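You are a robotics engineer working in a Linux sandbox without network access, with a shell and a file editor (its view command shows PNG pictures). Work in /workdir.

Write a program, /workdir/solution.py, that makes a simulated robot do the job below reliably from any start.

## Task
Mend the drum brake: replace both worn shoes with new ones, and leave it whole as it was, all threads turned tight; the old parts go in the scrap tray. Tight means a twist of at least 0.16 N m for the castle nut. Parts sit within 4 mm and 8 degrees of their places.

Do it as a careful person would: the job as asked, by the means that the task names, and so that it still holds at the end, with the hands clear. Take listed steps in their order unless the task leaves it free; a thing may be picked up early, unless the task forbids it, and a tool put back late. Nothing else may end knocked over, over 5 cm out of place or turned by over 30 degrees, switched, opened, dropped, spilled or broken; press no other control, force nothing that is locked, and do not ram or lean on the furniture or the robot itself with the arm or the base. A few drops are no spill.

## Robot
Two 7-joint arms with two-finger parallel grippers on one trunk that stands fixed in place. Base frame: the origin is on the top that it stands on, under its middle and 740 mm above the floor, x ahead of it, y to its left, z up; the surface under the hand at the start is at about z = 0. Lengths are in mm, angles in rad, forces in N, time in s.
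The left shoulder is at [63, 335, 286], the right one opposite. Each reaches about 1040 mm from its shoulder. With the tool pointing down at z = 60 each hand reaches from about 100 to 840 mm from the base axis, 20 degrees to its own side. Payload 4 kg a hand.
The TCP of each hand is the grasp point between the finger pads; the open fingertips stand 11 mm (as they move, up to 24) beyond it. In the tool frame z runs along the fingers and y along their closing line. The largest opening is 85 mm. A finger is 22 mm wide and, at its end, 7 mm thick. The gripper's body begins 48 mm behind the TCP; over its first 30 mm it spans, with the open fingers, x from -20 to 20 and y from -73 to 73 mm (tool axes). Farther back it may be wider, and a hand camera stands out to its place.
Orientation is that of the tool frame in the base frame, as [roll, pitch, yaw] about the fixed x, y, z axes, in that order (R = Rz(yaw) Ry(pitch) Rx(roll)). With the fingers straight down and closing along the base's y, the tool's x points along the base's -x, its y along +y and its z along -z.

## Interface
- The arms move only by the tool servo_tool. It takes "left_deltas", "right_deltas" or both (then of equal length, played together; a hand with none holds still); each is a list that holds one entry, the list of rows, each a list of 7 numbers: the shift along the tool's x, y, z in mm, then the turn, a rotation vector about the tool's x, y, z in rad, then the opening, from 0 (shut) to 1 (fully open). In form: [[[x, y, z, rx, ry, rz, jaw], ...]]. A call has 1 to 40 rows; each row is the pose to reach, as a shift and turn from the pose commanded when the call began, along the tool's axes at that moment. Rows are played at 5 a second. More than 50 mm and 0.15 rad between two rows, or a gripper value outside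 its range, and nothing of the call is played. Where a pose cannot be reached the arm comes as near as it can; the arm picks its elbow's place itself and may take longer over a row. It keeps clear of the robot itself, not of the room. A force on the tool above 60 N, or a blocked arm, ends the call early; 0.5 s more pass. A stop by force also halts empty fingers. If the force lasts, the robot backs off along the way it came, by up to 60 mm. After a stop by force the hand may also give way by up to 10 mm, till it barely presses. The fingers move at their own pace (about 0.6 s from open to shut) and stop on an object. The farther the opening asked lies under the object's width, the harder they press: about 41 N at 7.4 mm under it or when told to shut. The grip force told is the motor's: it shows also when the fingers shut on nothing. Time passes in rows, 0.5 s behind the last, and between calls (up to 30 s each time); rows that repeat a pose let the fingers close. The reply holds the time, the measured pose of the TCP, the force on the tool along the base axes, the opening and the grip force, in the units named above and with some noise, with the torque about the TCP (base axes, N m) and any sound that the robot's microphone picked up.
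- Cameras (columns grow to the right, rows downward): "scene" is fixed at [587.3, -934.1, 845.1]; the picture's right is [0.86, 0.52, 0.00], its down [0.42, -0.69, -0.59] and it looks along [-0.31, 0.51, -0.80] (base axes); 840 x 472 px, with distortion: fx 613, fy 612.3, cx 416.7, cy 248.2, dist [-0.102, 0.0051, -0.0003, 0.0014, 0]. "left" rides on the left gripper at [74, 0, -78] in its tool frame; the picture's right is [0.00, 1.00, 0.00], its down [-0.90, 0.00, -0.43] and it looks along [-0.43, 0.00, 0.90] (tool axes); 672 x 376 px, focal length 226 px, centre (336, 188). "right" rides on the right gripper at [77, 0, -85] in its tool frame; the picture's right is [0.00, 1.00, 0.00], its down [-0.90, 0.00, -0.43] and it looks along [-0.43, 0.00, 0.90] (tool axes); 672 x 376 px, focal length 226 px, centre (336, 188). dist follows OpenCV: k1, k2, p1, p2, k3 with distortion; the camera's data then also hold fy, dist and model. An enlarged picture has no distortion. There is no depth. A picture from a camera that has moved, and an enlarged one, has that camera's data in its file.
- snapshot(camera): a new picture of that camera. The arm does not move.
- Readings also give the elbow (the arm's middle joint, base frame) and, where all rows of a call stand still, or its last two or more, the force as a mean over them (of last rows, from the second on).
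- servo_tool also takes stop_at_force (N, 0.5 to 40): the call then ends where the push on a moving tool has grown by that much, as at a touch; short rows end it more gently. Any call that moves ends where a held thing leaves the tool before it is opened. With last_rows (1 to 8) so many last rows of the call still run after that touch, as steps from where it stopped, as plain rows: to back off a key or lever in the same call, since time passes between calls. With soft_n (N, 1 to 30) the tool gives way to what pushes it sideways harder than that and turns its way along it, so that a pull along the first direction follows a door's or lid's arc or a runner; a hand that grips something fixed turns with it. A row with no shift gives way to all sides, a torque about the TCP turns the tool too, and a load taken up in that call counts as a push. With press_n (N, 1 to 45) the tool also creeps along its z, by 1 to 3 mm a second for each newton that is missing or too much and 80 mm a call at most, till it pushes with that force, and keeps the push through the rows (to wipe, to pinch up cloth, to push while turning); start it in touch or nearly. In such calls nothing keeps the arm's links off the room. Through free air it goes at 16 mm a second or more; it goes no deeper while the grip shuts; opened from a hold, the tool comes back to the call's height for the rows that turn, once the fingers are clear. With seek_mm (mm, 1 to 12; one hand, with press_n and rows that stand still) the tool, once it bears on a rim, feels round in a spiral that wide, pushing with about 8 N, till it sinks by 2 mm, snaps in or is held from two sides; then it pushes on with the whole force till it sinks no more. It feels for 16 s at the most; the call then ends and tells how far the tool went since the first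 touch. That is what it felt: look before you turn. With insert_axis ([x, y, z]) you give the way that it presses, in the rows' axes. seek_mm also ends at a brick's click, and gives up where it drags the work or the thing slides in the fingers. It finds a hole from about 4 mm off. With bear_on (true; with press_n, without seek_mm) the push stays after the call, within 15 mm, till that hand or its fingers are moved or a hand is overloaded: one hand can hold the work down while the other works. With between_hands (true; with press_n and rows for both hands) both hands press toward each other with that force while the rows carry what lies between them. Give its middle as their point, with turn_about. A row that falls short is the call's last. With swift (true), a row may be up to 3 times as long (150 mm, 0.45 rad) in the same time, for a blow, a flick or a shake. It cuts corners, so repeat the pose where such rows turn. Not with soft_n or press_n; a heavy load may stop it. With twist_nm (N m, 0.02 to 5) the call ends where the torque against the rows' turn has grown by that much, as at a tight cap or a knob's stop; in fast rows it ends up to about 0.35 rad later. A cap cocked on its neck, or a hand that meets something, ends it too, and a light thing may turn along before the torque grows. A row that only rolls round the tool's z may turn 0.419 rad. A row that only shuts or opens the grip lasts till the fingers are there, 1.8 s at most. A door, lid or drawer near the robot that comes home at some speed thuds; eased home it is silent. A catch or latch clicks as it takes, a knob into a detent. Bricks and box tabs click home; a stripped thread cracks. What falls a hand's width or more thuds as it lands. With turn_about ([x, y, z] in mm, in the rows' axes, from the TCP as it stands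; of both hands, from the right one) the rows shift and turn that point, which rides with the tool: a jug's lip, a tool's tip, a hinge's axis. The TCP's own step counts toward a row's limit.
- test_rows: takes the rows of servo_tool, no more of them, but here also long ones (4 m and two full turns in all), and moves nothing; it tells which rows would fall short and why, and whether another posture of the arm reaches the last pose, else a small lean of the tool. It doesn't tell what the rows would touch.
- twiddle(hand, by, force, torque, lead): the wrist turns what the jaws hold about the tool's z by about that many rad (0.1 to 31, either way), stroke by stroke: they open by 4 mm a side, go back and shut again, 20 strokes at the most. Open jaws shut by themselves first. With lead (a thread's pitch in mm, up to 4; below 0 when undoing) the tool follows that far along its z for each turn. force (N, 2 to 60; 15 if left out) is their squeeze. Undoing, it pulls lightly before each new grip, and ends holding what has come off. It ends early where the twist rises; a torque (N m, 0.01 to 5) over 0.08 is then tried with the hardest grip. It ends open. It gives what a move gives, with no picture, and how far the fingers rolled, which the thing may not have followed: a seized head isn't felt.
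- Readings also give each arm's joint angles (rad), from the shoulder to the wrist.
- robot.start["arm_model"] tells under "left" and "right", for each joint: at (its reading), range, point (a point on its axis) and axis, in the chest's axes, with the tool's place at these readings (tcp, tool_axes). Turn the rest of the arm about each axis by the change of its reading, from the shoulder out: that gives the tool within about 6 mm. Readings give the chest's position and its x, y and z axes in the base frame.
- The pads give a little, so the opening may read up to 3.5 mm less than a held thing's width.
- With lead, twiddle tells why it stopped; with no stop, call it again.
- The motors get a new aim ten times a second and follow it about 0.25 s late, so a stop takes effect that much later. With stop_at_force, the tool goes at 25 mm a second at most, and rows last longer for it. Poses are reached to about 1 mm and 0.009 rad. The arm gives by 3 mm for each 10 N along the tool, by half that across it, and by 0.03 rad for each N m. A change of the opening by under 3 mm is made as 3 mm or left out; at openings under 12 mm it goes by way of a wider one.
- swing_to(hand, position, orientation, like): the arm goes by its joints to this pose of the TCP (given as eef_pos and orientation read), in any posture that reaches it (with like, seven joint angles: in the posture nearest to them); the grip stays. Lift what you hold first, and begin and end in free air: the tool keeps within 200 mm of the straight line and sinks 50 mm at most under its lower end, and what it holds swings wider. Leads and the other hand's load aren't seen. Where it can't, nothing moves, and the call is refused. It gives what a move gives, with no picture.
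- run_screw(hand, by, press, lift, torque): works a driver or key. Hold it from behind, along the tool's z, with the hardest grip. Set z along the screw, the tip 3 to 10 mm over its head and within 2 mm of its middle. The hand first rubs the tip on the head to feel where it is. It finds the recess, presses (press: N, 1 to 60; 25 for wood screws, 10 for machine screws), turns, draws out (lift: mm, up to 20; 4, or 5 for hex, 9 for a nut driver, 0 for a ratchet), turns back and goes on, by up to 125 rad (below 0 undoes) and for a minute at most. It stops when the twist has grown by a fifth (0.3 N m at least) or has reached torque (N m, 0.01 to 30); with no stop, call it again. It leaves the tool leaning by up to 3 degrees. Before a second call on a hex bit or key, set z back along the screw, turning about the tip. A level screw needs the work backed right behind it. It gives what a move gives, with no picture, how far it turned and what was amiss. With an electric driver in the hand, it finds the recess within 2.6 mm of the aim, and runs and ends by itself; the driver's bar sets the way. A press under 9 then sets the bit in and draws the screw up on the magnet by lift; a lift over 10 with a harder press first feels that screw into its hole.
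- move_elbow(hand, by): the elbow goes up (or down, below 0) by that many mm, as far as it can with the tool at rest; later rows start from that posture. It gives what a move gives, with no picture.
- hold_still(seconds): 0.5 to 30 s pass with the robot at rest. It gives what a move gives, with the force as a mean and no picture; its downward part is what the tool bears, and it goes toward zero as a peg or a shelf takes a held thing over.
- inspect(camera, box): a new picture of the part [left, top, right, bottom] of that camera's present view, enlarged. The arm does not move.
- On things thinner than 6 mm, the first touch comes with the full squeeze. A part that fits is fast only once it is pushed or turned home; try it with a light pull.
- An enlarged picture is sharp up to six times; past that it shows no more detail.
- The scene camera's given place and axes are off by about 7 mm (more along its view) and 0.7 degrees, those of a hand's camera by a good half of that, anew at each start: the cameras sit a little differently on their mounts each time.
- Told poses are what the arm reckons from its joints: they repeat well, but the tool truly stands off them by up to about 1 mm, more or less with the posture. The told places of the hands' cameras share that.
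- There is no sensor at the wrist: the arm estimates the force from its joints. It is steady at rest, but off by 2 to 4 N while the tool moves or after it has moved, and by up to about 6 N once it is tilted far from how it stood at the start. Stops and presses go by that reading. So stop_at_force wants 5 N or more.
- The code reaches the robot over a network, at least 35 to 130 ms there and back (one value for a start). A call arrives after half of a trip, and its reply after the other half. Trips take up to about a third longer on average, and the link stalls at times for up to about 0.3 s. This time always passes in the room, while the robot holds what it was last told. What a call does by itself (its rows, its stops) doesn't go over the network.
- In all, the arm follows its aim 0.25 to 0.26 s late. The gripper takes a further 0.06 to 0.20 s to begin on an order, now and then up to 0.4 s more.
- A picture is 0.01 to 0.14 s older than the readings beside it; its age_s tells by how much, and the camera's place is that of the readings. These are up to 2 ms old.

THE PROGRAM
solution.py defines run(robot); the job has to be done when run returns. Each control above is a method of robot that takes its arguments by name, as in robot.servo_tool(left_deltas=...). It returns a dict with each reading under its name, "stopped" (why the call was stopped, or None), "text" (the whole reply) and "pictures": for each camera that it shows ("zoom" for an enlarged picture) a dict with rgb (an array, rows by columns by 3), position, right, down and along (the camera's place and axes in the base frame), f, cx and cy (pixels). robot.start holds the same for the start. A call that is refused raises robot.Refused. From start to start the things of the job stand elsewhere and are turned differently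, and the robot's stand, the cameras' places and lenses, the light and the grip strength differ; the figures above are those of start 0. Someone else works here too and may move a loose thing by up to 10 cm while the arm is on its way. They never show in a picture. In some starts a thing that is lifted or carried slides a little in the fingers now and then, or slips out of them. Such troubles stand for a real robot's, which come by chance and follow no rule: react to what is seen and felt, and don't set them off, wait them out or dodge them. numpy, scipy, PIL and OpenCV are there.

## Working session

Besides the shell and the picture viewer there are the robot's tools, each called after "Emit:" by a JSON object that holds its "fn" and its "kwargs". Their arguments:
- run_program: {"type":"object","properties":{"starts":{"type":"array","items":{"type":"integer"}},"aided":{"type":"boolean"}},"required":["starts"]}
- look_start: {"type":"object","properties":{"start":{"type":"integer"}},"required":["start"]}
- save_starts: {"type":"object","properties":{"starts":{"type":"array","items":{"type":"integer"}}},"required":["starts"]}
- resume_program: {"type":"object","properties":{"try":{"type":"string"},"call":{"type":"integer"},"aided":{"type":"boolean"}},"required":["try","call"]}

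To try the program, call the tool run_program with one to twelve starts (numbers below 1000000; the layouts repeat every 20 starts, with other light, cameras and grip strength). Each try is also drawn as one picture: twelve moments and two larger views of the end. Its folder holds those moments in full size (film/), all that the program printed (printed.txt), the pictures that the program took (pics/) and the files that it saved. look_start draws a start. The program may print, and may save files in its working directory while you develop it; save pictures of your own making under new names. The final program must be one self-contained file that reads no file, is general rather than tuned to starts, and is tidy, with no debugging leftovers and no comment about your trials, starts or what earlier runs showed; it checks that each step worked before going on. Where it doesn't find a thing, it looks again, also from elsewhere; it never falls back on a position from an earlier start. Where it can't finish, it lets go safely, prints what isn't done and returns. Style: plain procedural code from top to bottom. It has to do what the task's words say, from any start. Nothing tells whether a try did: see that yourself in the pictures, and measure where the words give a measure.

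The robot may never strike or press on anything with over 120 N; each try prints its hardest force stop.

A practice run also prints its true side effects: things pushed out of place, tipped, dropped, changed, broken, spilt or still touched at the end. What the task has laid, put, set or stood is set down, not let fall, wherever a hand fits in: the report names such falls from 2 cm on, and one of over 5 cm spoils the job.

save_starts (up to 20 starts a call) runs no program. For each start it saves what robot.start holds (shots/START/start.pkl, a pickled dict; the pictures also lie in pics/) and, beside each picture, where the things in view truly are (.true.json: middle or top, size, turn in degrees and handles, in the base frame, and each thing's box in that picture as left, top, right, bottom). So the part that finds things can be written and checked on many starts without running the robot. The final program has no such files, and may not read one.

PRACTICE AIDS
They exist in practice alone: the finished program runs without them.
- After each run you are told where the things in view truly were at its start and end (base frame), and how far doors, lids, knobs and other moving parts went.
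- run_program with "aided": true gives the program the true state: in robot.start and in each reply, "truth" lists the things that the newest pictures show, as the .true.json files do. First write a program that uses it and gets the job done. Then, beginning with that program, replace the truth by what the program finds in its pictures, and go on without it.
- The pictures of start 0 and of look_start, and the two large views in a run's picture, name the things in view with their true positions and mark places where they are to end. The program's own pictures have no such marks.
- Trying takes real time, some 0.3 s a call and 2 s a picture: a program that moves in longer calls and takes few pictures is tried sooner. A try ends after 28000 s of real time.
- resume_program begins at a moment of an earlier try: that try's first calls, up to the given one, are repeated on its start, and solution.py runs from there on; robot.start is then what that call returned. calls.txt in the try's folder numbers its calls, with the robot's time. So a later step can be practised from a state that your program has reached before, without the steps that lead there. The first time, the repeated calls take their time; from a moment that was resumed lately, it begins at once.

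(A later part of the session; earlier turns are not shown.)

```bash
cd /workdir && ls && ls src dev runs && wc -l src/*.py dev/*.py
```

```text
dev
mont.py
pics
runs
shots
solution.py
src
start0
tmp
dev:
base.py
e1.py
e2.py
e3.py
e4.py
e5.py
e6.py
e7.py
e8.py
freefit.py
g1.py
g2.py
g3.py
gview.py
lib.py
m1.py
m2.py
m3.py
m4.py
meas.py
ortho.py
pk.py

runs:
002_start0
003_start0
004_start0
005_start0
006_start0
007_start0
008_start17
009_start0
010_start0
011_start0
012_start0

src:
10_geom.py
20_parts.py
30_vis.py
  141 src/10_geom.py
   54 src/20_parts.py
  171 src/30_vis.py
   87 dev/base.py
   19 dev/e1.py
   14 dev/e2.py
   32 dev/e3.py
   22 dev/e4.py
   28 dev/e5.py
   11 dev/e6.py
   23 dev/e7.py
   24 dev/e8.py
   65 dev/freefit.py
   24 dev/g1.py
   19 dev/g2.py
   10 dev/g3.py
   22 dev/gview.py
   21 dev/lib.py
   34 dev/m1.py
    9 dev/m2.py
   33 dev/m3.py
   17 dev/m4.py
   30 dev/meas.py
   26 dev/ortho.py
   14 dev/pk.py
  950 total
```

```bash
cd /workdir && cat src/10_geom.py src/20_parts.py src/30_vis.py
```

```text
# ---------------------------------------------------------------- poses and solids

UP = np.array([0.0, 0.0, 1.0])
ON_ITS_SIDE = np.array([[0.0, 0.0, 1.0], [1.0, 0.0, 0.0], [0.0, 1.0, 0.0]])


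def unit(heading):
    return np.array([math.cos(math.radians(heading)), math.sin(math.radians(heading)), 0.0])


def wrap(angle, period=360.0):
    return (angle + period / 2) % period - period / 2


def pose(position=(0, 0, 0), yaw=0.0, pitch=0.0, roll=0.0):
    """A 4 x 4 pose from a position and angles in degrees."""
    T = np.eye(4)
    T[:3, :3] = Rotation.from_euler('ZYX', [yaw, pitch, roll], degrees=True).as_matrix()
    T[:3, 3] = position
    return T


def carry(T, points):
    return np.asarray(points, float) @ T[:3, :3].T + T[:3, 3]


def shifted(T, by):
    return pose(by) @ T


def yaw_of(T):
    return math.degrees(math.atan2(T[1, 0], T[0, 0]))


def tilt_of(T):
    return math.degrees(math.acos(np.clip(T[2, 2], -1, 1)))


def nudge(step):
    """The small motion given by three shifts in mm and three turns in degrees."""
    T = np.eye(4)
    T[:3, :3] = Rotation.from_rotvec(np.radians(step[3:6])).as_matrix()
    T[:3, 3] = step[:3]
    return T


def disc(at, radius, z0, z1, bore=0.0, arc=None, show='tbs', axes=np.eye(3)):
    """An upright cylinder, tube or sector. show names its sharp edges: top, bottom, sides."""
    return dict(at=np.array(at[:2], float), radius=radius, bore=bore, arc=arc, z=(z0, z1), show=show, axes=axes)


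def prism(corners, z0, z1, show='tbs', axes=np.eye(3)):
    """An upright prism over a convex outline."""
    corners = np.array(corners, float)[:, :2]
    sides = np.roll(corners, -1, 0) - corners
    normals = sides[:, ::-1] * [1, -1] / np.linalg.norm(sides, axis=1, keepdims=True)
    normals *= np.sign(((corners - corners.mean(0)) * normals).sum(1))[:, None]
    return dict(corners=corners, normals=normals, z=(z0, z1), show=show, axes=axes)


def block(at, length, width, z0, z1, yaw=0.0, **more):
    outline = np.array([[1, 1, 0], [-1, 1, 0], [-1, -1, 0], [1, -1, 0]]) * [length / 2, width / 2, 0]
    return prism(carry(pose((at[0], at[1], 0), yaw), outline), z0, z1, **more)


def hexagon(at, flats, z0, z1, yaw=0.0, **more):
    return prism([at[:2] + flats / math.sqrt(3) * unit(yaw + 30 + 60 * k)[:2] for k in range(6)], z0, z1, **more)


def distance(solids, points):
    """How far the points lie outside the solids; below zero inside."""
    nearest = np.full(points.shape[:-1], 1e4)
    for s in solids:
        P = points @ s['axes']
        if 'corners' in s:
            across = functools.reduce(np.maximum, [(P[..., 0] - c[0]) * n[0] + (P[..., 1] - c[1]) * n[1]
                                                   for c, n in zip(s['corners'], s['normals'])])
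        else:
            x, y = P[..., 0] - s['at'][0], P[..., 1] - s['at'][1]
            r = np.sqrt(x * x + y * y)
            across = np.maximum(r - s['radius'], s['bore'] - r) if s['bore'] else r - s['radius']
            if s['arc']:
                a, b = unit(s['arc'][0]), unit(s['arc'][1])
                across = np.maximum(across, np.maximum(x * a[1] - y * a[0], y * b[0] - x * b[1]))
        along = np.maximum(s['z'][0] - P[..., 2], P[..., 2] - s['z'][1])
        corner = np.sqrt(np.maximum(across, 0) ** 2 + np.maximum(along, 0) ** 2)
        nearest = np.minimum(nearest, corner + np.minimum(np.maximum(across, along), 0))
    return nearest


def outline(s, gap):
    """Points round a solid's ground plan, their outward normals, and its corners."""
    points, normals, straight = [], [], []
    if 'corners' in s:
        straight = list(zip(s['corners'], np.roll(s['corners'], -1, 0), s['normals']))
    else:
        a0, a1 = s['arc'] or (0, 360)
        for r, sign in ((s['radius'], 1), (s['bore'], -1)):
            count = max(12, int(math.radians(a1 - a0) * r / gap)) if r else 0
            angles = np.radians(a0 + (a1 - a0) * (np.arange(count) + 0.5) / max(count, 1))
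            out = np.stack([np.cos(angles), np.sin(angles)], -1)
            points.append(s['at'] + r * out)
            normals.append(sign * out)
        for a, side in zip(s['arc'] or (), (-90, 90)):
            straight.append((s['at'] + s['bore'] * unit(a)[:2], s['at'] + s['radius'] * unit(a)[:2], unit(a + side)[:2]))
    for a, b, normal in straight:
        count = max(2, int(np.linalg.norm(b - a) / gap))
        points.append(a + np.outer((np.arange(count) + 0.5) / count, b - a))
        normals.append(np.tile(normal, (count, 1)))
    return np.vstack(points), np.vstack(normals), [end for a, b, _ in straight for end in ((a, b) if 'at' in s else (a,))]


def edges(solids, eye, gap):
    """Points on the sharp edges and contours of the solids as seen from eye, and the edges' directions."""
    rows = []
    for number, s in enumerate(solids):
        flat, normals, corners = outline(s, gap)
        local = []
        for letter, z, sign in (('t', s['z'][1], 1), ('b', s['z'][0], -1)):
            if letter in s['show']:
                ones = np.ones((len(flat), 1))
                local.append(np.hstack([flat, z * ones, normals[:, ::-1] * [-1, 1], 0 * ones, normals, sign * ones]))
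        if 's' in s['show']:
            middle = s['corners'].mean(0) if 'corners' in s else s['at']
            if not corners:
                x, y = (eye @ s['axes'])[:2] - middle
                if math.hypot(x, y) > 1.5 * s['radius']:
                    spread = math.degrees(math.acos(s['radius'] / math.hypot(x, y)))
                    corners = [middle + s['radius'] * unit(math.degrees(math.atan2(y, x)) + k * spread)[:2] for k in (-1, 1)]
            count = max(1, int((s['z'][1] - s['z'][0]) / gap))
            for c in corners:
                out = (c - middle) / np.linalg.norm(c - middle)
                local.append([[*c, z, 0, 0, 1, *out, 0] for z in np.interp(np.arange(count) + 0.5, (0, count), s['z'])])
        if local:
            turned = np.vstack(local).reshape(-1, 3, 3) @ s['axes'].T
            rows.append(np.hstack([turned.reshape(-1, 9), np.full((len(turned), 1), number)]))
    rows = np.vstack(rows)
    rows = rows[distance(solids, rows[:, :3] + 0.5 * rows[:, 6:9]) > 0.2]
    return rows[:, :3], rows[:, 3:6], rows[:, 6:]


# ---------------------------------------------------------------- the parts, each in its own frame

def finger_solids(opening):
    """Pads, fingers and links of the gripper in the tool's frame."""
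    half, tip = opening / 2, tip_reach(opening)
    solids = []
    for side in (1, -1):
        for width, corners in (
                (11.2, [(half, tip), (half + 7.3, tip), (half + 7.3, tip - 38), (half, tip - 38)]),
                (8, [(half + 7, tip - 5), (half + 14.5, tip - 7), (half + 14.5, tip - 42), (half + 7, tip - 42)]),
                (8, [(half + 7, tip - 34), (half + 14.5, tip - 34), (half + 26, tip - 45), (half + 7, tip - 50)]),
                (14, [(half + 20, tip - 48), (half + 26, tip - 44), (half + 31, tip - 47), (66 + half / 4, -66 - half / 2),
                      (58, -76 - half / 2)]),
                (14, [(half + 1.5, tip - 39), (half + 14, tip - 39), (20, -80), (7, -80)]),
                (19, [(half * 0.6 + 3, -42), (half * 0.6 + 17, -42), (20, -84), (7, -84)]),
                (15, [(0, -48), (22, -48), (43, -84), (0, -84)])):
            solids.append(prism(np.array(corners) * [side, 1], -width, width, axes=ON_ITS_SIDE))
    return solids


def tip_reach(opening):
    """How far the fingertips stand beyond the TCP."""
    return math.sqrt(57.5 ** 2 - (opening / 2 - 5.5) ** 2) - 33.0


def hand_solids(opening):
    """The fingers with the gripper's body, its camera and the wrist."""
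    return finger_solids(opening) + [
        disc((0, 0), 40, -310, -98), block((-46, 0), 24, 36, -123, -84), block((66, 0), 60, 36, -125, -80),
        block((55, 0), 46, 92, -172, -133), block((0, 0), 40, 86, -100, -80)]


def both(make):
    return make(1) + make(-1)


PLATE = [block((0, 0), 160.5, 160.5, 0, 8.5, show='t')]
BACKPLATE = [disc((0, 0), 69.5, 41, 45, show='t'), disc((0, 0), 30, 8, 41, show='')]
SPINDLE = [disc((0, 0), 10.5, 45, 75.6, show='ts'), disc((0, 0), 7.5, 75.6, 104, show='s'),
           disc((0, 0), 6, 104, 123, show='s'), disc((0, 0), 5, 123, 124.1, show='t')]
ANCHORS = both(lambda k: [disc((13.6 * k, 48.55 * k), 4, 45, 57, show='s'), disc((13.6 * k, 48.55 * k), 2.9, 57, 58.2, show='t'),
                          block((3.2 * k, -50.8 * k), 5, 13, 45, 58, show='t')])
BRAKE = PLATE + BACKPLATE + SPINDLE + ANCHORS
SHOE = [disc((0, 0), 53.3, 0, 5.1, bore=36.1, arc=(-68.2, 64.5), show='t'),
        disc((0, 0), 57.9, 0, 22.2, bore=53.2, arc=(-68.2, 63.9), show='t'),
        disc((0, 0), 62, 1, 21.2, bore=57.9, arc=(-62, 57.9), show='t'),
        disc((13.6, 48.55), 8.6, 0, 8, bore=4.8, show='t'),
        disc((0, 0), 57.9, 0, 12.2, bore=42, arc=(-80.2, -68.1), show='t')] + \
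    both(lambda k: [disc((33.2, 30.2 * k), 4.8, 5, 19.4, show='ts'), disc((33.2, 30.2 * k), 2.2, 19.4, 26.2, show='s'),
                    disc((33.2, 30.2 * k), 1.2, 26.2, 27.3, show='t')])
SPRING = [disc((0, 0), 5.75, -22, 22, axes=ON_ITS_SIDE, show='s'), disc((0, 0), 1.1, -28, 28, axes=ON_ITS_SIDE, show='s')] + \
    both(lambda k: [disc((33.2 * k, 0), 5.8, -1.3, 1.3, bore=3.4, show='t')])


# ---------------------------------------------------------------- pictures

def make_view(picture, tool=None, opening=None):
    """A picture with its camera; a hand's picture also knows where the fingers were."""
    u, _, vt = np.linalg.svd(np.stack([picture['right'], picture['down'], picture['along']], 1))
    told = pose(picture['position'])
    told[:3, :3] = u @ vt
    return dict(rgb=np.asarray(picture['rgb']), told=told, tool=tool, opening=opening, dist=picture.get('dist'),
                focal=np.array([picture['f'], picture.get('fy', picture['f'])]),
                centre=np.array([picture['cx'], picture['cy']]))


def camera_of(view):
    return view['told'] @ STATE['scene mount' if view['tool'] is None else 'hand mount']


def project(view, points):
    camera = camera_of(view)
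    local = (np.asarray(points, float) - camera[:3, 3]) @ camera[:3, :3]
    flat = local[..., :2] / np.maximum(local[..., 2:], 1.0)
    if view['dist'] is not None:
        k1, k2, p1, p2, k3 = view['dist']
        x, y = flat[..., 0], flat[..., 1]
        r2 = np.minimum(x * x + y * y, 1.6)
        gain = 1 + r2 * (k1 + r2 * (k2 + r2 * k3))
        flat = np.stack([x * gain + 2 * p1 * x * y + p2 * (r2 + 2 * x * x),
                         y * gain + 2 * p2 * x * y + p1 * (r2 + 2 * y * y)], -1)
    return flat * view['focal'] + view['centre']


def within(view, pixels, margin=2):
    return ((pixels > margin) & (pixels < np.array(view['rgb'].shape[1::-1]) - 1 - margin)).all(-1)


def sample(image, pixels):
    """The image's values at pixels of any shape."""
    flat = pixels.reshape(-1, 2).astype(np.float32)
    padded = np.resize(flat, (len(flat) // 512 + 1, 512, 2))
    values = cv2.remap(image, padded, None, cv2.INTER_LINEAR, borderMode=cv2.BORDER_REPLICATE)
    values = values.reshape(len(padded) * 512, -1)
    return values[:len(flat)].reshape(*pixels.shape[:-1], values.shape[1])


def pixel_size(view, point):
    """How many mm one pixel covers at a point."""
    camera = camera_of(view)
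    return float((np.asarray(point) - camera[:3, 3]) @ camera[:3, 2] / view['focal'][0])


def finger_mask(view):
    """The pixels that the hand's own fingers cover."""
    if 'fingers' not in view:
        mask = np.zeros(view['rgb'].shape[:2], np.uint8)
        for s in finger_solids(view['opening']) if view['tool'] is not None else ():
            corners = np.array([[*c, z] for c in s['corners'] for z in s['z']]) @ s['axes'].T
            hull = cv2.convexHull(project(view, carry(view['tool'], corners)).clip(-2e4, 2e4).astype(np.int32))
            cv2.fillConvexPoly(mask, hull, 255)
        view['fingers'] = mask
    return view['fingers']


def in_sight(view, points, things):
    """Which points the camera sees past the fingers and past the things, given as (solids, pose)."""
    pixels = project(view, points)
    seen = within(view, pixels, 4)
    seen[seen] = sample(finger_mask(view), pixels[seen])[:, 0] == 0
    ways = camera_of(view)[:3, 3] - points
    ways /= np.linalg.norm(ways, axis=1, keepdims=True)
    steps = np.concatenate([[0.6, 1.2, 2, 3, 4.2, 5.5], np.arange(7, 40, 2.0), np.arange(42, 125, 4.0)])
    for solids, T in things:
        rays = points[seen, None] + ways[seen, None] * steps[:, None]
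        seen[seen] = (distance(solids, carry(np.linalg.inv(T), rays)) > np.minimum(0.1 * steps - 0.2, 0.4)).all(1)
    return seen


def slopes(view):
    """The picture's colour gradients, scaled so that dark and bright parts count alike."""
    if 'slopes' not in view:
        image = np.log(cv2.GaussianBlur(view['rgb'].astype(np.float32), (0, 0), 0.9) + 45)
        view['slopes'] = [cv2.Sobel(image, cv2.CV_32F, 1 - k, k, scale=0.125) for k in (0, 1)]
    return view['slopes']


def trace(view, solids, T, others=(), gap=None):
    """The visible edge points of a part in its own frame, with their normals in the picture."""
    size = pixel_size(view, T[:3, 3])
    eye = carry(np.linalg.inv(T), camera_of(view)[:3, 3])
    points, ways, extra = edges(solids, eye, gap or max(0.8, 7 * size))
    here = project(view, carry(T, points))
    along = project(view, carry(T, points + 0.5 * ways)) - here
    length = np.linalg.norm(along, axis=1)
    keep = in_sight(view, carry(T, points), [(solids, T), *others]) & (length * size > 0.1)
    return dict(view=view, points=points[keep], normals=(along[keep] / length[keep, None])[:, ::-1] * [-1, 1],
                size=size, extra=extra[keep])


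def profiles(line, pixels, reach):
    """The edge strength across each traced point, at every pixel from -reach to reach."""
    normals = line['normals'][:, None, None]
    spots = pixels[:, None, None] + np.arange(-reach, reach + 1)[:, None, None] * normals \
        + np.array([-1.5, 0, 1.5])[:, None] * normals[..., ::-1] * [1, -1]
    gx, gy = (sample(g, spots).mean(2) for g in slopes(line['view']))
    across = np.linalg.norm(gx * normals[:, 0, :, :1] + gy * normals[:, 0, :, 1:], axis=-1)
    sideways = np.linalg.norm(gx * normals[:, 0, :, 1:] - gy * normals[:, 0, :, :1], axis=-1)
    return np.maximum(across - 0.7 * sideways, 0)


def nearest_peaks(strength, width):
    """For each profile the offset of its most likely edge, and how clear that edge is."""
    reach = strength.shape[1] // 2
    middle, before, after = strength[:, 1:-1], strength[:, :-2], strength[:, 2:]
    offsets = np.arange(1 - reach, reach) + 0.5 * (after - before) / np.maximum(2 * middle - before - after, 1e-6)
    clear = np.where((middle >= before) & (middle > after), middle ** 2 / (middle ** 2 + 0.02 ** 2), 0)
    best = (clear * middle ** 0.3 * np.exp(-0.5 * (offsets / width) ** 2)).argmax(1)
    rows = np.arange(len(best))
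    return np.where(clear[rows, best] > 0, offsets[rows, best], 0), clear[rows, best]


def sensitivity(lines, place, x):
    """Where place(x) draws the traced points, and how far each moves across its edge with each unknown."""
    here = place(x)
    moved = [place(x + 0.02 * step) for step in np.eye(len(x))]
    return here, [np.stack([((m[k] - here[k]) * line['normals']).sum(1) / 0.02 for m in moved], 1)
                  for k, line in enumerate(lines)]


def sweep(lines, place, x, trials):
    """Of the trial steps from x, the one that lays the traced points best on edges."""
    here, rates = sensitivity(lines, place, x)
    total = np.zeros(len(trials))
    for line, pixels, rate in zip(lines, here, rates):
        if len(pixels):
            every = max(1, len(pixels) // 350)
            offsets = np.rint(rate[::every].astype(np.float32) @ trials.T.astype(np.float32)).astype(np.int32)
            reach = int(np.abs(offsets).max()) + 1
            strength = maximum_filter1d(profiles(line, pixels, reach)[::every], 1 + 2 * int(0.35 / line['size']), axis=1)
            strength = (strength / (strength + 0.04)).astype(np.float32)
            total += np.take_along_axis(strength, offsets + reach, 1).sum(0) * every
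    return x + trials[total.argmax()]


def settle(lines, place, x, spread, widths=(1.0, 0.6, 0.4, 0.25, 0.25)):
    """Refine the unknowns x until the traced points lie on edges. Also gives the share of points that do."""
    start, share = np.array(x, float), 0.0
    for width in widths:
        here, rates = sensitivity(lines, place, x)
        misses, clear, scales = [], [], []
        for line, pixels in zip(lines, here):
            scale = max(width / line['size'], 1.0 + width)
            offsets, quality = nearest_peaks(profiles(line, pixels, int(2.5 * scale) + 2), scale)
            misses.append(offsets / scale)
            clear.append(quality)
            scales.append(np.full(len(pixels), scale))
        misses, clear = np.concatenate(misses), np.concatenate(clear)
        if len(misses) < 12:
            return x, 0.0
        A, step = np.vstack(rates) / np.concatenate(scales)[:, None], np.zeros(len(x))
        for _ in range(5):
            weights = clear / (1 + ((misses - A @ step) / 0.6) ** 2) ** 2
            step = np.linalg.solve(A.T @ (A * weights[:, None]) + np.diag(1 / np.square(spread)),
                                   A.T @ (weights * misses) + (start - x) / np.square(spread))
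        x = x + step
        share = float(np.mean(clear * (np.abs(misses - A @ step) < 1.0)))
    return x, share


def lattice(reaches, steps):
    axes = [np.arange(-int(r / s), int(r / s) + 1) * s for r, s in zip(reaches, steps)]
    return np.stack(np.meshgrid(*axes, indexing='ij'), -1).reshape(-1, len(axes)).astype(float)
```

```bash
cd /workdir && cat dev/lib.py dev/base.py dev/freefit.py dev/m4.py dev/g3.py dev/e8.py
```

```text
# loads the source pieces for offline work
import math, functools, glob, pickle, sys, time, numpy as np, cv2
from scipy.spatial.transform import Rotation
from scipy.ndimage import maximum_filter1d
np.set_printoptions(suppress=True, linewidth=220)
STATE = {'hand mount': np.eye(4), 'scene mount': np.eye(4)}
for _f in sorted(glob.glob('/workdir/src/*.py')):
    exec(compile(open(_f).read(), _f, 'exec'))
from pk import mont
def oldview(f):
    p = pickle.load(open(f, 'rb')); T = np.eye(4); T[:3, :3] = p['R']; T[:3, 3] = p['p']
    return make_view(p, T, p['w'])
def draw(view, items, k=1, fingers=False):
    im = cv2.resize(view['rgb'][..., ::-1], None, fx=k, fy=k, interpolation=cv2.INTER_CUBIC).copy()
    for n, (solids, T) in enumerate(items):
        l = trace(view, solids, T, [it for m, it in enumerate(items) if m != n], gap=max(0.4, 5 * pixel_size(view, T[:3, 3]) / k))
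        for u in project(view, carry(T, l['points'])):
            cv2.circle(im, tuple(((u + 0.5) * k * 16 - 8).astype(int)), 12, (255, 0, 255), -1, cv2.LINE_AA, 4)
    if fingers:
        cs, _ = cv2.findContours(cv2.resize(finger_mask(view), None, fx=k, fy=k), cv2.RETR_LIST, cv2.CHAIN_APPROX_NONE); cv2.drawContours(im, cs, -1, (0, 255, 255), 1)
    return im
import math
import numpy as np
import cv2
np.set_printoptions(suppress=True, linewidth=200)
from scipy.spatial.transform import Rotation as Rot

S = {}
rad = math.radians
FLIP = np.diag([-1.0, 1.0, -1.0])
def frame(h, pitch=0.0, roll=0.0):
    """fingers down; the camera looks along heading h (deg); pitch>0 tips the fingers back toward the camera"""
    return Rot.from_euler('z', rad(h)).as_matrix() @ FLIP @ Rot.from_euler('YX', [rad(pitch), rad(roll)]).as_matrix()
def angles(R, near):
    M = R @ FLIP
    h, p, r = np.degrees(Rot.from_matrix(M).as_euler('ZYX'))
    return np.array([h + 360 * round((near - h) / 360), p, -r])
def azim(p):
    return math.degrees(math.atan2(p[1] + 330, p[0] - 60))
def unwrap(h, p):
    a = azim(p)
    return a + (h - a) % 360
def note(r):
    if 'right_eef_pos' in r:
        S['r'] = r
        S['p'] = np.array(r['right_eef_pos'], float)
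        S['R'] = Rot.from_euler('xyz', r['right_orientation']).as_matrix()
        S['a'] = angles(S['R'], azim(S['p']) + 180 + math.degrees(r['right_joint angles'][6]))
    return r
def resync():
    S['cp'], S['ca'] = S['p'].copy(), S['a'].copy()
def go(p=None, h=None, pitch=None, roll=None, jaw=None, step=40.0, turn=8.0, hold=1, strict=True, **kw):
    p = S['cp'] if p is None else np.asarray(p, float)
    a = np.array([c if v is None else v for v, c in zip((h, pitch, roll), S['ca'])], float)
    if jaw is not None: S['jaw'] = jaw
    p0, a0 = S['cp'].copy(), S['ca'].copy()
    n = max(1, math.ceil(np.linalg.norm(p - p0) / step), math.ceil(np.linalg.norm(a - a0) / turn))
    ts = [k / n for k in range(1, n + 1)] + [1.0] * hold
    per = max(1, min(38, int(170 / max(1e-6, np.linalg.norm(a - a0) / n))))
    while ts:
        part, ts = (ts, []) if len(ts) <= per + 2 else (ts[:per], ts[per:])
        R0 = frame(*S['ca'])
        rows = [[*map(float, R0.T @ (p0 + t * (p - p0) - S['cp'])), *map(float, Rot.from_matrix(R0.T @ frame(*(a0 + t * (a - a0)))).as_rotvec()), float(S['jaw'])] for t in part]
        r = note(S['robot'].servo_tool(right_deltas=[rows], **kw))
        S['cp'], S['ca'] = p0 + part[-1] * (p - p0), a0 + part[-1] * (a - a0)
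        if r['stopped'] or 'out of reach' in r['text'] or 'press_n' in kw or 'soft_n' in kw:
            resync()
            if 'out of reach' in r['text'] and strict:
                show('SHORT'); raise RuntimeError('short')
            break
    return r
def grip(j, n=2):
    S['jaw'] = j
    return note(S['robot'].servo_tool(right_deltas=[[[0, 0, 0, 0, 0, 0, j]] * n]))
def show(tag, r=None):
    r = r or S['r']
    print(tag, 't', r.get('clock'), 'p', r['right_eef_pos'], 'a', S['a'].round(1), 'err', (S['p'] - S['cp']).round(1), (S['a'] - S['ca']).round(1), 'F', r['right_ft_force'], 'w', r['right_width'], 'g', r['right_grip_force'], 'stop', r['stopped'])
    extra = [l for l in r['text'].split('\n') if not l.startswith(('left_', 'right_', 'clock', 'chest', 'right joints'))]
    if extra: print('    ', extra)
def tr(r, *names):
    for t in r.get('truth', []):
        if any(n in t['name'] for n in names): print('      T', t['name'], t.get('centre'), t['size'], 'yaw', t['yaw'], 'tilt', t.get('tilt'), t.get('foot_top_z'), t.get('handles', ''))
    return r
def zoom_at(P, half, cam='right'):
    """enlarged picture about base point P"""
    R, p = S['R'], S['p']
    c = p + R @ np.array([77, 0, -85.0])
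    al = R @ np.array([-0.4305, 0, 0.9026]); dn = R @ np.array([-0.9026, 0, -0.4305]); rt = R[:, 1]
    v = np.asarray(P, float) - c
    u = 336 + 226.1 * (v @ rt) / (v @ al); w = 188 + 226.1 * (v @ dn) / (v @ al)
    h = 226.1 * half / (v @ al)
    box = [max(0, u - h * 672 / 376), max(0, w - h), min(672, u + h * 672 / 376), min(376, w + h)]
    return S['robot'].inspect(camera=cam, box=[int(round(b)) for b in box])
def begin(robot, jaw=None):
    S['robot'] = robot
    note(robot.start if 'right_eef_pos' in robot.start else robot.hold_still(seconds=0.5))
    resync()
    S['jaw'] = min(1.0, S['r']['right_width'] / 85.0) if jaw is None else jaw
def U(h):
    return np.array([math.cos(rad(h)), math.sin(rad(h)), 0.0])
Z = np.array([0, 0, 1.0])
def keep(r, tag=''):
    import pickle
    S['n'] = S.get('n', 0) + 1
    pic = dict(next(iter(r['pictures'].values())))
    pic.update(p=S['p'], R=S['R'], w=S['r']['right_width'], truth=r.get('truth'))
    pickle.dump(pic, open('v%02d%s.pkl' % (S['n'], tag), 'wb'))
    return r
from lib import *
def free_fit(views, things, mount, occl=(), view_sd=0.3, fixed=(), widths=(0.8,0.5,0.35,0.25,0.2,0.2), cam_sd=3.0, quiet=False):
    """things: list of (name, solids, T, posefree). Frees all dimensions."""
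    STATE['hand mount'] = nudge(mount)
    lines = []; names = ['cam'] * 6 + ['view'] * (3 * len(views)); sd = [cam_sd] * 3 + [cam_sd/5] * 3 + [view_sd] * (3 * len(views))
    pidx = {}
    for n, (name, solids, T, pf) in enumerate(things):
        pidx[n] = len(names); names += [f'{name}#{n}.pose'] * 4; sd += list(pf)
    keys = {}
    for vi, v in enumerate(views):
        for n, (name, solids, T, pf) in enumerate(things):
            l = trace(v, solids, T, [(t[1], t[2]) for m, t in enumerate(things) if m != n] + list(occl))
            if len(l['points']) < 3: continue
            eff = []
            for P, e in zip(l['points'], l['extra']):
                s = solids[int(e[3])]; nl = e[:3] @ s['axes']; Pl = P @ s['axes']; o = []
                side = s['axes'] @ np.array([nl[0], nl[1], 0]); k = int(e[3])
                if 'at' in s:
                    c = (Pl[:2] - s['at']) @ nl[:2] / np.linalg.norm(Pl[:2] - s['at'])
                    if s['arc'] and abs(nl[2]) < 0.5: eff.append([]); continue
                    key = 'R' if c > 0.7 else 'bore' if c < -0.7 else ('a1' if np.cross([*(Pl[:2] - s['at']), 0], nl)[2] > 0 else 'a0')
                    o.append(((name, k, key), -side if key == 'bore' else side))
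                    if np.linalg.norm(s['at']) > 0: o += [((name, k, 'x'), s['axes'][:, 0]), ((name, k, 'y'), s['axes'][:, 1])]
                else:
                    j = (s['normals'] @ nl[:2]).argmax()
                    if abs(nl[2]) > 0.5: o.append(((name, k, 'side%d' % j), side))
                if abs(nl[2]) > 0.5: o.append(((name, k, 'z1' if nl[2] > 0 else 'z0'), s['axes'][:, 2]))
                eff.append(o)
            for o in eff:
                for key, _ in o:
                    if key not in keys and key not in fixed: keys[key] = len(names); names.append(key); sd.append(1.0)
            l.update(eff=eff, vi=vi, n=n); lines.append(l)
    for l in lines:
        D = np.zeros((len(l['points']), 3, len(names)), np.float32)
        for i, o in enumerate(l['eff']):
            for key, d in o:
                if key in keys: D[i, :, keys[key]] += d
        l['D'] = D
    def place(x):
        STATE['hand mount'] = nudge(mount + x[:6]); out = []
        for l in lines:
            q = x[pidx[l['n']]:][:4]
            out.append(project(l['view'], carry(things[l['n']][2] @ pose(q[:3], q[3]), l['points'] + l['D'] @ x) + x[6 + 3 * l['vi']:][:3]))
        return out
    x, share = settle(lines, place, np.zeros(len(names)), np.array(sd), widths)
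    place(x)
    if not quiet:
        print('share', round(share, 2), 'mount', (mount + x[:6]).round(2))
        print('views', [tuple(v) for v in x[6:6 + 3 * len(views)].reshape(-1, 3).round(1).tolist()])
        for n, t in enumerate(things): print(t[0], x[pidx[n]:][:4].round(2), end='; ')
        print()
        done = set()
        for name, solids, _, _ in things:
            if name in done: continue
            done.add(name)
            for k, s in enumerate(solids):
                txt = []
                for (nm, kk, key), i in keys.items():
                    if nm == name and kk == k:
                        base = {'R': s.get('radius'), 'bore': s.get('bore'), 'z0': s['z'][0], 'z1': s['z'][1], 'x': s.get('at', [0, 0])[0], 'y': s.get('at', [0, 0])[1]}.get(key, 0)
                        if key in ('a0', 'a1'):
                            txt.append('%s %.1f' % (key, s['arc'][int(key[1])] + (1 if key == 'a1' else -1) * math.degrees(x[i] * 2 / (s['radius'] + s['bore']))))
                        else: txt.append('%s %.2f(%+.1f)' % (key, base + x[i], x[i]))
                if txt: print(' ', name, k, ' '.join(sorted(txt)))
    return mount + x[:6], [t[2] @ pose(x[pidx[n]:][:3], x[pidx[n] + 3]) for n, t in enumerate(things)]
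from freefit import *
V = {i: oldview(glob.glob(f'runs/009_start0/v{i:02d}*')[0]) for i in range(1, 22)}
def two(f): return f(1) + f(-1)
BASE = [block((0, 0), 160, 160, 0, 8, show='t'), disc((0, 0), 69, 41, 45, show='t'), disc((0, 0), 11, 45, 76, show='ts'), disc((0, 0), 8, 76, 103, show='ts'), disc((0, 0), 6, 103, 124, show='s'), disc((0, 0), 5, 124, 125, show='t')] + \
   two(lambda s: [disc((13.8 * s, 48.9 * s), 4, 45, 57.5, show='s'), disc((13.8 * s, 48.9 * s), 2.9, 57.5, 59, show='t'), block((3.2 * s, -51 * s), 5, 13, 45, 59, show='t')])
SPRING = [disc((0, 0), 6, -21, 21, axes=ON_ITS_SIDE, show='s')] + two(lambda s: [disc((33.3 * s, 0), 5.8, -1.2, 1.2, bore=3.3, show='t')])
def shoe(R): return [disc((0,0),53.5,0,5.5,bore=36,arc=(-68,64),show='t'), disc((0,0),58,0,22,bore=53.5,arc=(-68,64),show='t'), disc((0,0),R,0,21,bore=58,arc=(-62,57.5),show='t'),
   disc((13.9,48.9),8.3,0,9,bore=4.6,show='t'), disc((0,0),56,0,13,bore=42,arc=(-79,-69),show='t')] + two(lambda s: [disc((33.4,30.4*s),4.5,5,20,show='ts'), disc((33.4,30.4*s),2,20,26,show='s'), disc((33.4,30.4*s),1.2,26,27,show='t')])
T0 = pose((297.0, -396.3, 0), -45); mount = np.load('tmp/c0.npy'); Ts = np.load('tmp/Ts.npy')
P=(1,1,0.01,1)
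things = [('base', BASE, T0, P), ('spring', SPRING, T0 @ pose((0, 30.4, 66)), (1,1,1,1)), ('spring', SPRING, T0 @ pose((0, -30.4, 66)), (1,1,1,1)), ('worn', shoe(61.5), T0 @ pose((0,0,45)), P), ('worn', shoe(61.5), T0 @ pose((0,0,45),180), P)]
mount, Tn = free_fit([V[i] for i in range(1,17)], things, mount, fixed=[('base',1,'z1')])
items=[(t[1],T) for t,T in zip(things,Tn)]
ims=[draw(V[i], items) for i in (2, 7, 13, 15)]
m2, Tn = free_fit([V[i] for i in range(17,22)], [('new', shoe(62), Ts, P)], mount, cam_sd=0.01)
ims+=[draw(V[i], [(shoe(62),Tn[0])]) for i in (17,21)]
mont(ims, 'tmp/a.png', 2); np.save('tmp/c1.npy',mount)
exec(open('dev/g2.py').read().split("for w in (17")[0])
cl=hull_cloud(16)
for pitch in (-25,-20,-15,-10,0,10,15,20,25):
    res=[]
    for roll,s,depth in itertools.product((12,15,18,21,24),(-12,-10,-8,-6,-4,-2,0,2,4,6,8,10,12),(2.5,)):
        T=pose((s,30.2,66))@FLIP@pose(roll=roll)@pose(pitch=pitch)@pose((0,0,depth-tip_reach(12)))
        if T[1,2]>1e-6: T=pose((s,30.2,66))@FLIP@pose(roll=-roll)@pose(pitch=pitch)@pose((0,0,depth-tip_reach(12)))
        c=clear(T,cl,things); res.append((min(c)+0.1*min(c[0],3),pitch,roll,s,depth,c,T[:3,2].round(2)))
    res.sort(key=lambda r:-r[0])
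    for r in res[:2]: print([float(v) for v in r[1:5]],[float(v) for v in r[5]],r[6])
def tipr(w): return math.sqrt(57.5 ** 2 - (w / 2 - 5.5) ** 2) - 33.0
def goR(p, R, near, **kw):
    a = angles(R, near); return go(p, *a, **kw)
def lean(h, pitch, roll):
    return Rot.from_euler('z', rad(h)).as_matrix() @ FLIP @ Rot.from_euler('XY', [rad(roll), rad(pitch)]).as_matrix()
def run(robot):
    begin(robot, 1.0)
    C = np.array([296.8, -396.1, 0.0]); ex, ey = U(-45), U(45)
    go(C + [0, 0, 190], pitch=0, roll=0, jaw=16 / 85)
    go(h=315)
    R = lean(315, 20, 20)
    if R[:, 2] @ ey > 0: R = lean(315, 20, -20)
    print(R[:, 2] @ ex, R[:, 2] @ ey)
    G = C + 6 * ex + 30.2 * ey + 66 * Z + R[:, 2] * (2.5 - tipr(12))
    goR(G + 90 * Z, R, 315); show('above'); print(S['r']['right_joint angles'])
    go(G + 25 * Z); keep(zoom_at(C + 30 * ey + 66 * Z, 45))
    go(G, step=4, stop_at_force=6); show('down'); keep(zoom_at(C + 30 * ey + 66 * Z, 45))
    grip(0.0); show('grip'); tr(keep(zoom_at(C + 30 * ey + 66 * Z, 45)), 'spring')
    go(G + 15 * Z, step=3, stop_at_force=20); show('lift'); tr(keep(zoom_at(C + 30 * ey + 80 * Z, 45)), 'spring')
    go(G + 90 * Z); show('up')
    N = np.array([430, -520, 0.0]) + (G - (C + 30.2 * ey + 66 * Z))
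    go(N + 150 * Z); go(N + 25 * Z); go(N, step=3, stop_at_force=6); show('set'); tr(keep(zoom_at([430, -520, 6], 45)), 'spring')
    grip(0.22); go(S['cp'] + 50 * Z); tr(keep(zoom_at([430, -520, 6], 45)), 'spring')
    note(robot.hold_still(seconds=10)); tr(keep(zoom_at([430, -520, 6], 45)), 'spring')
```

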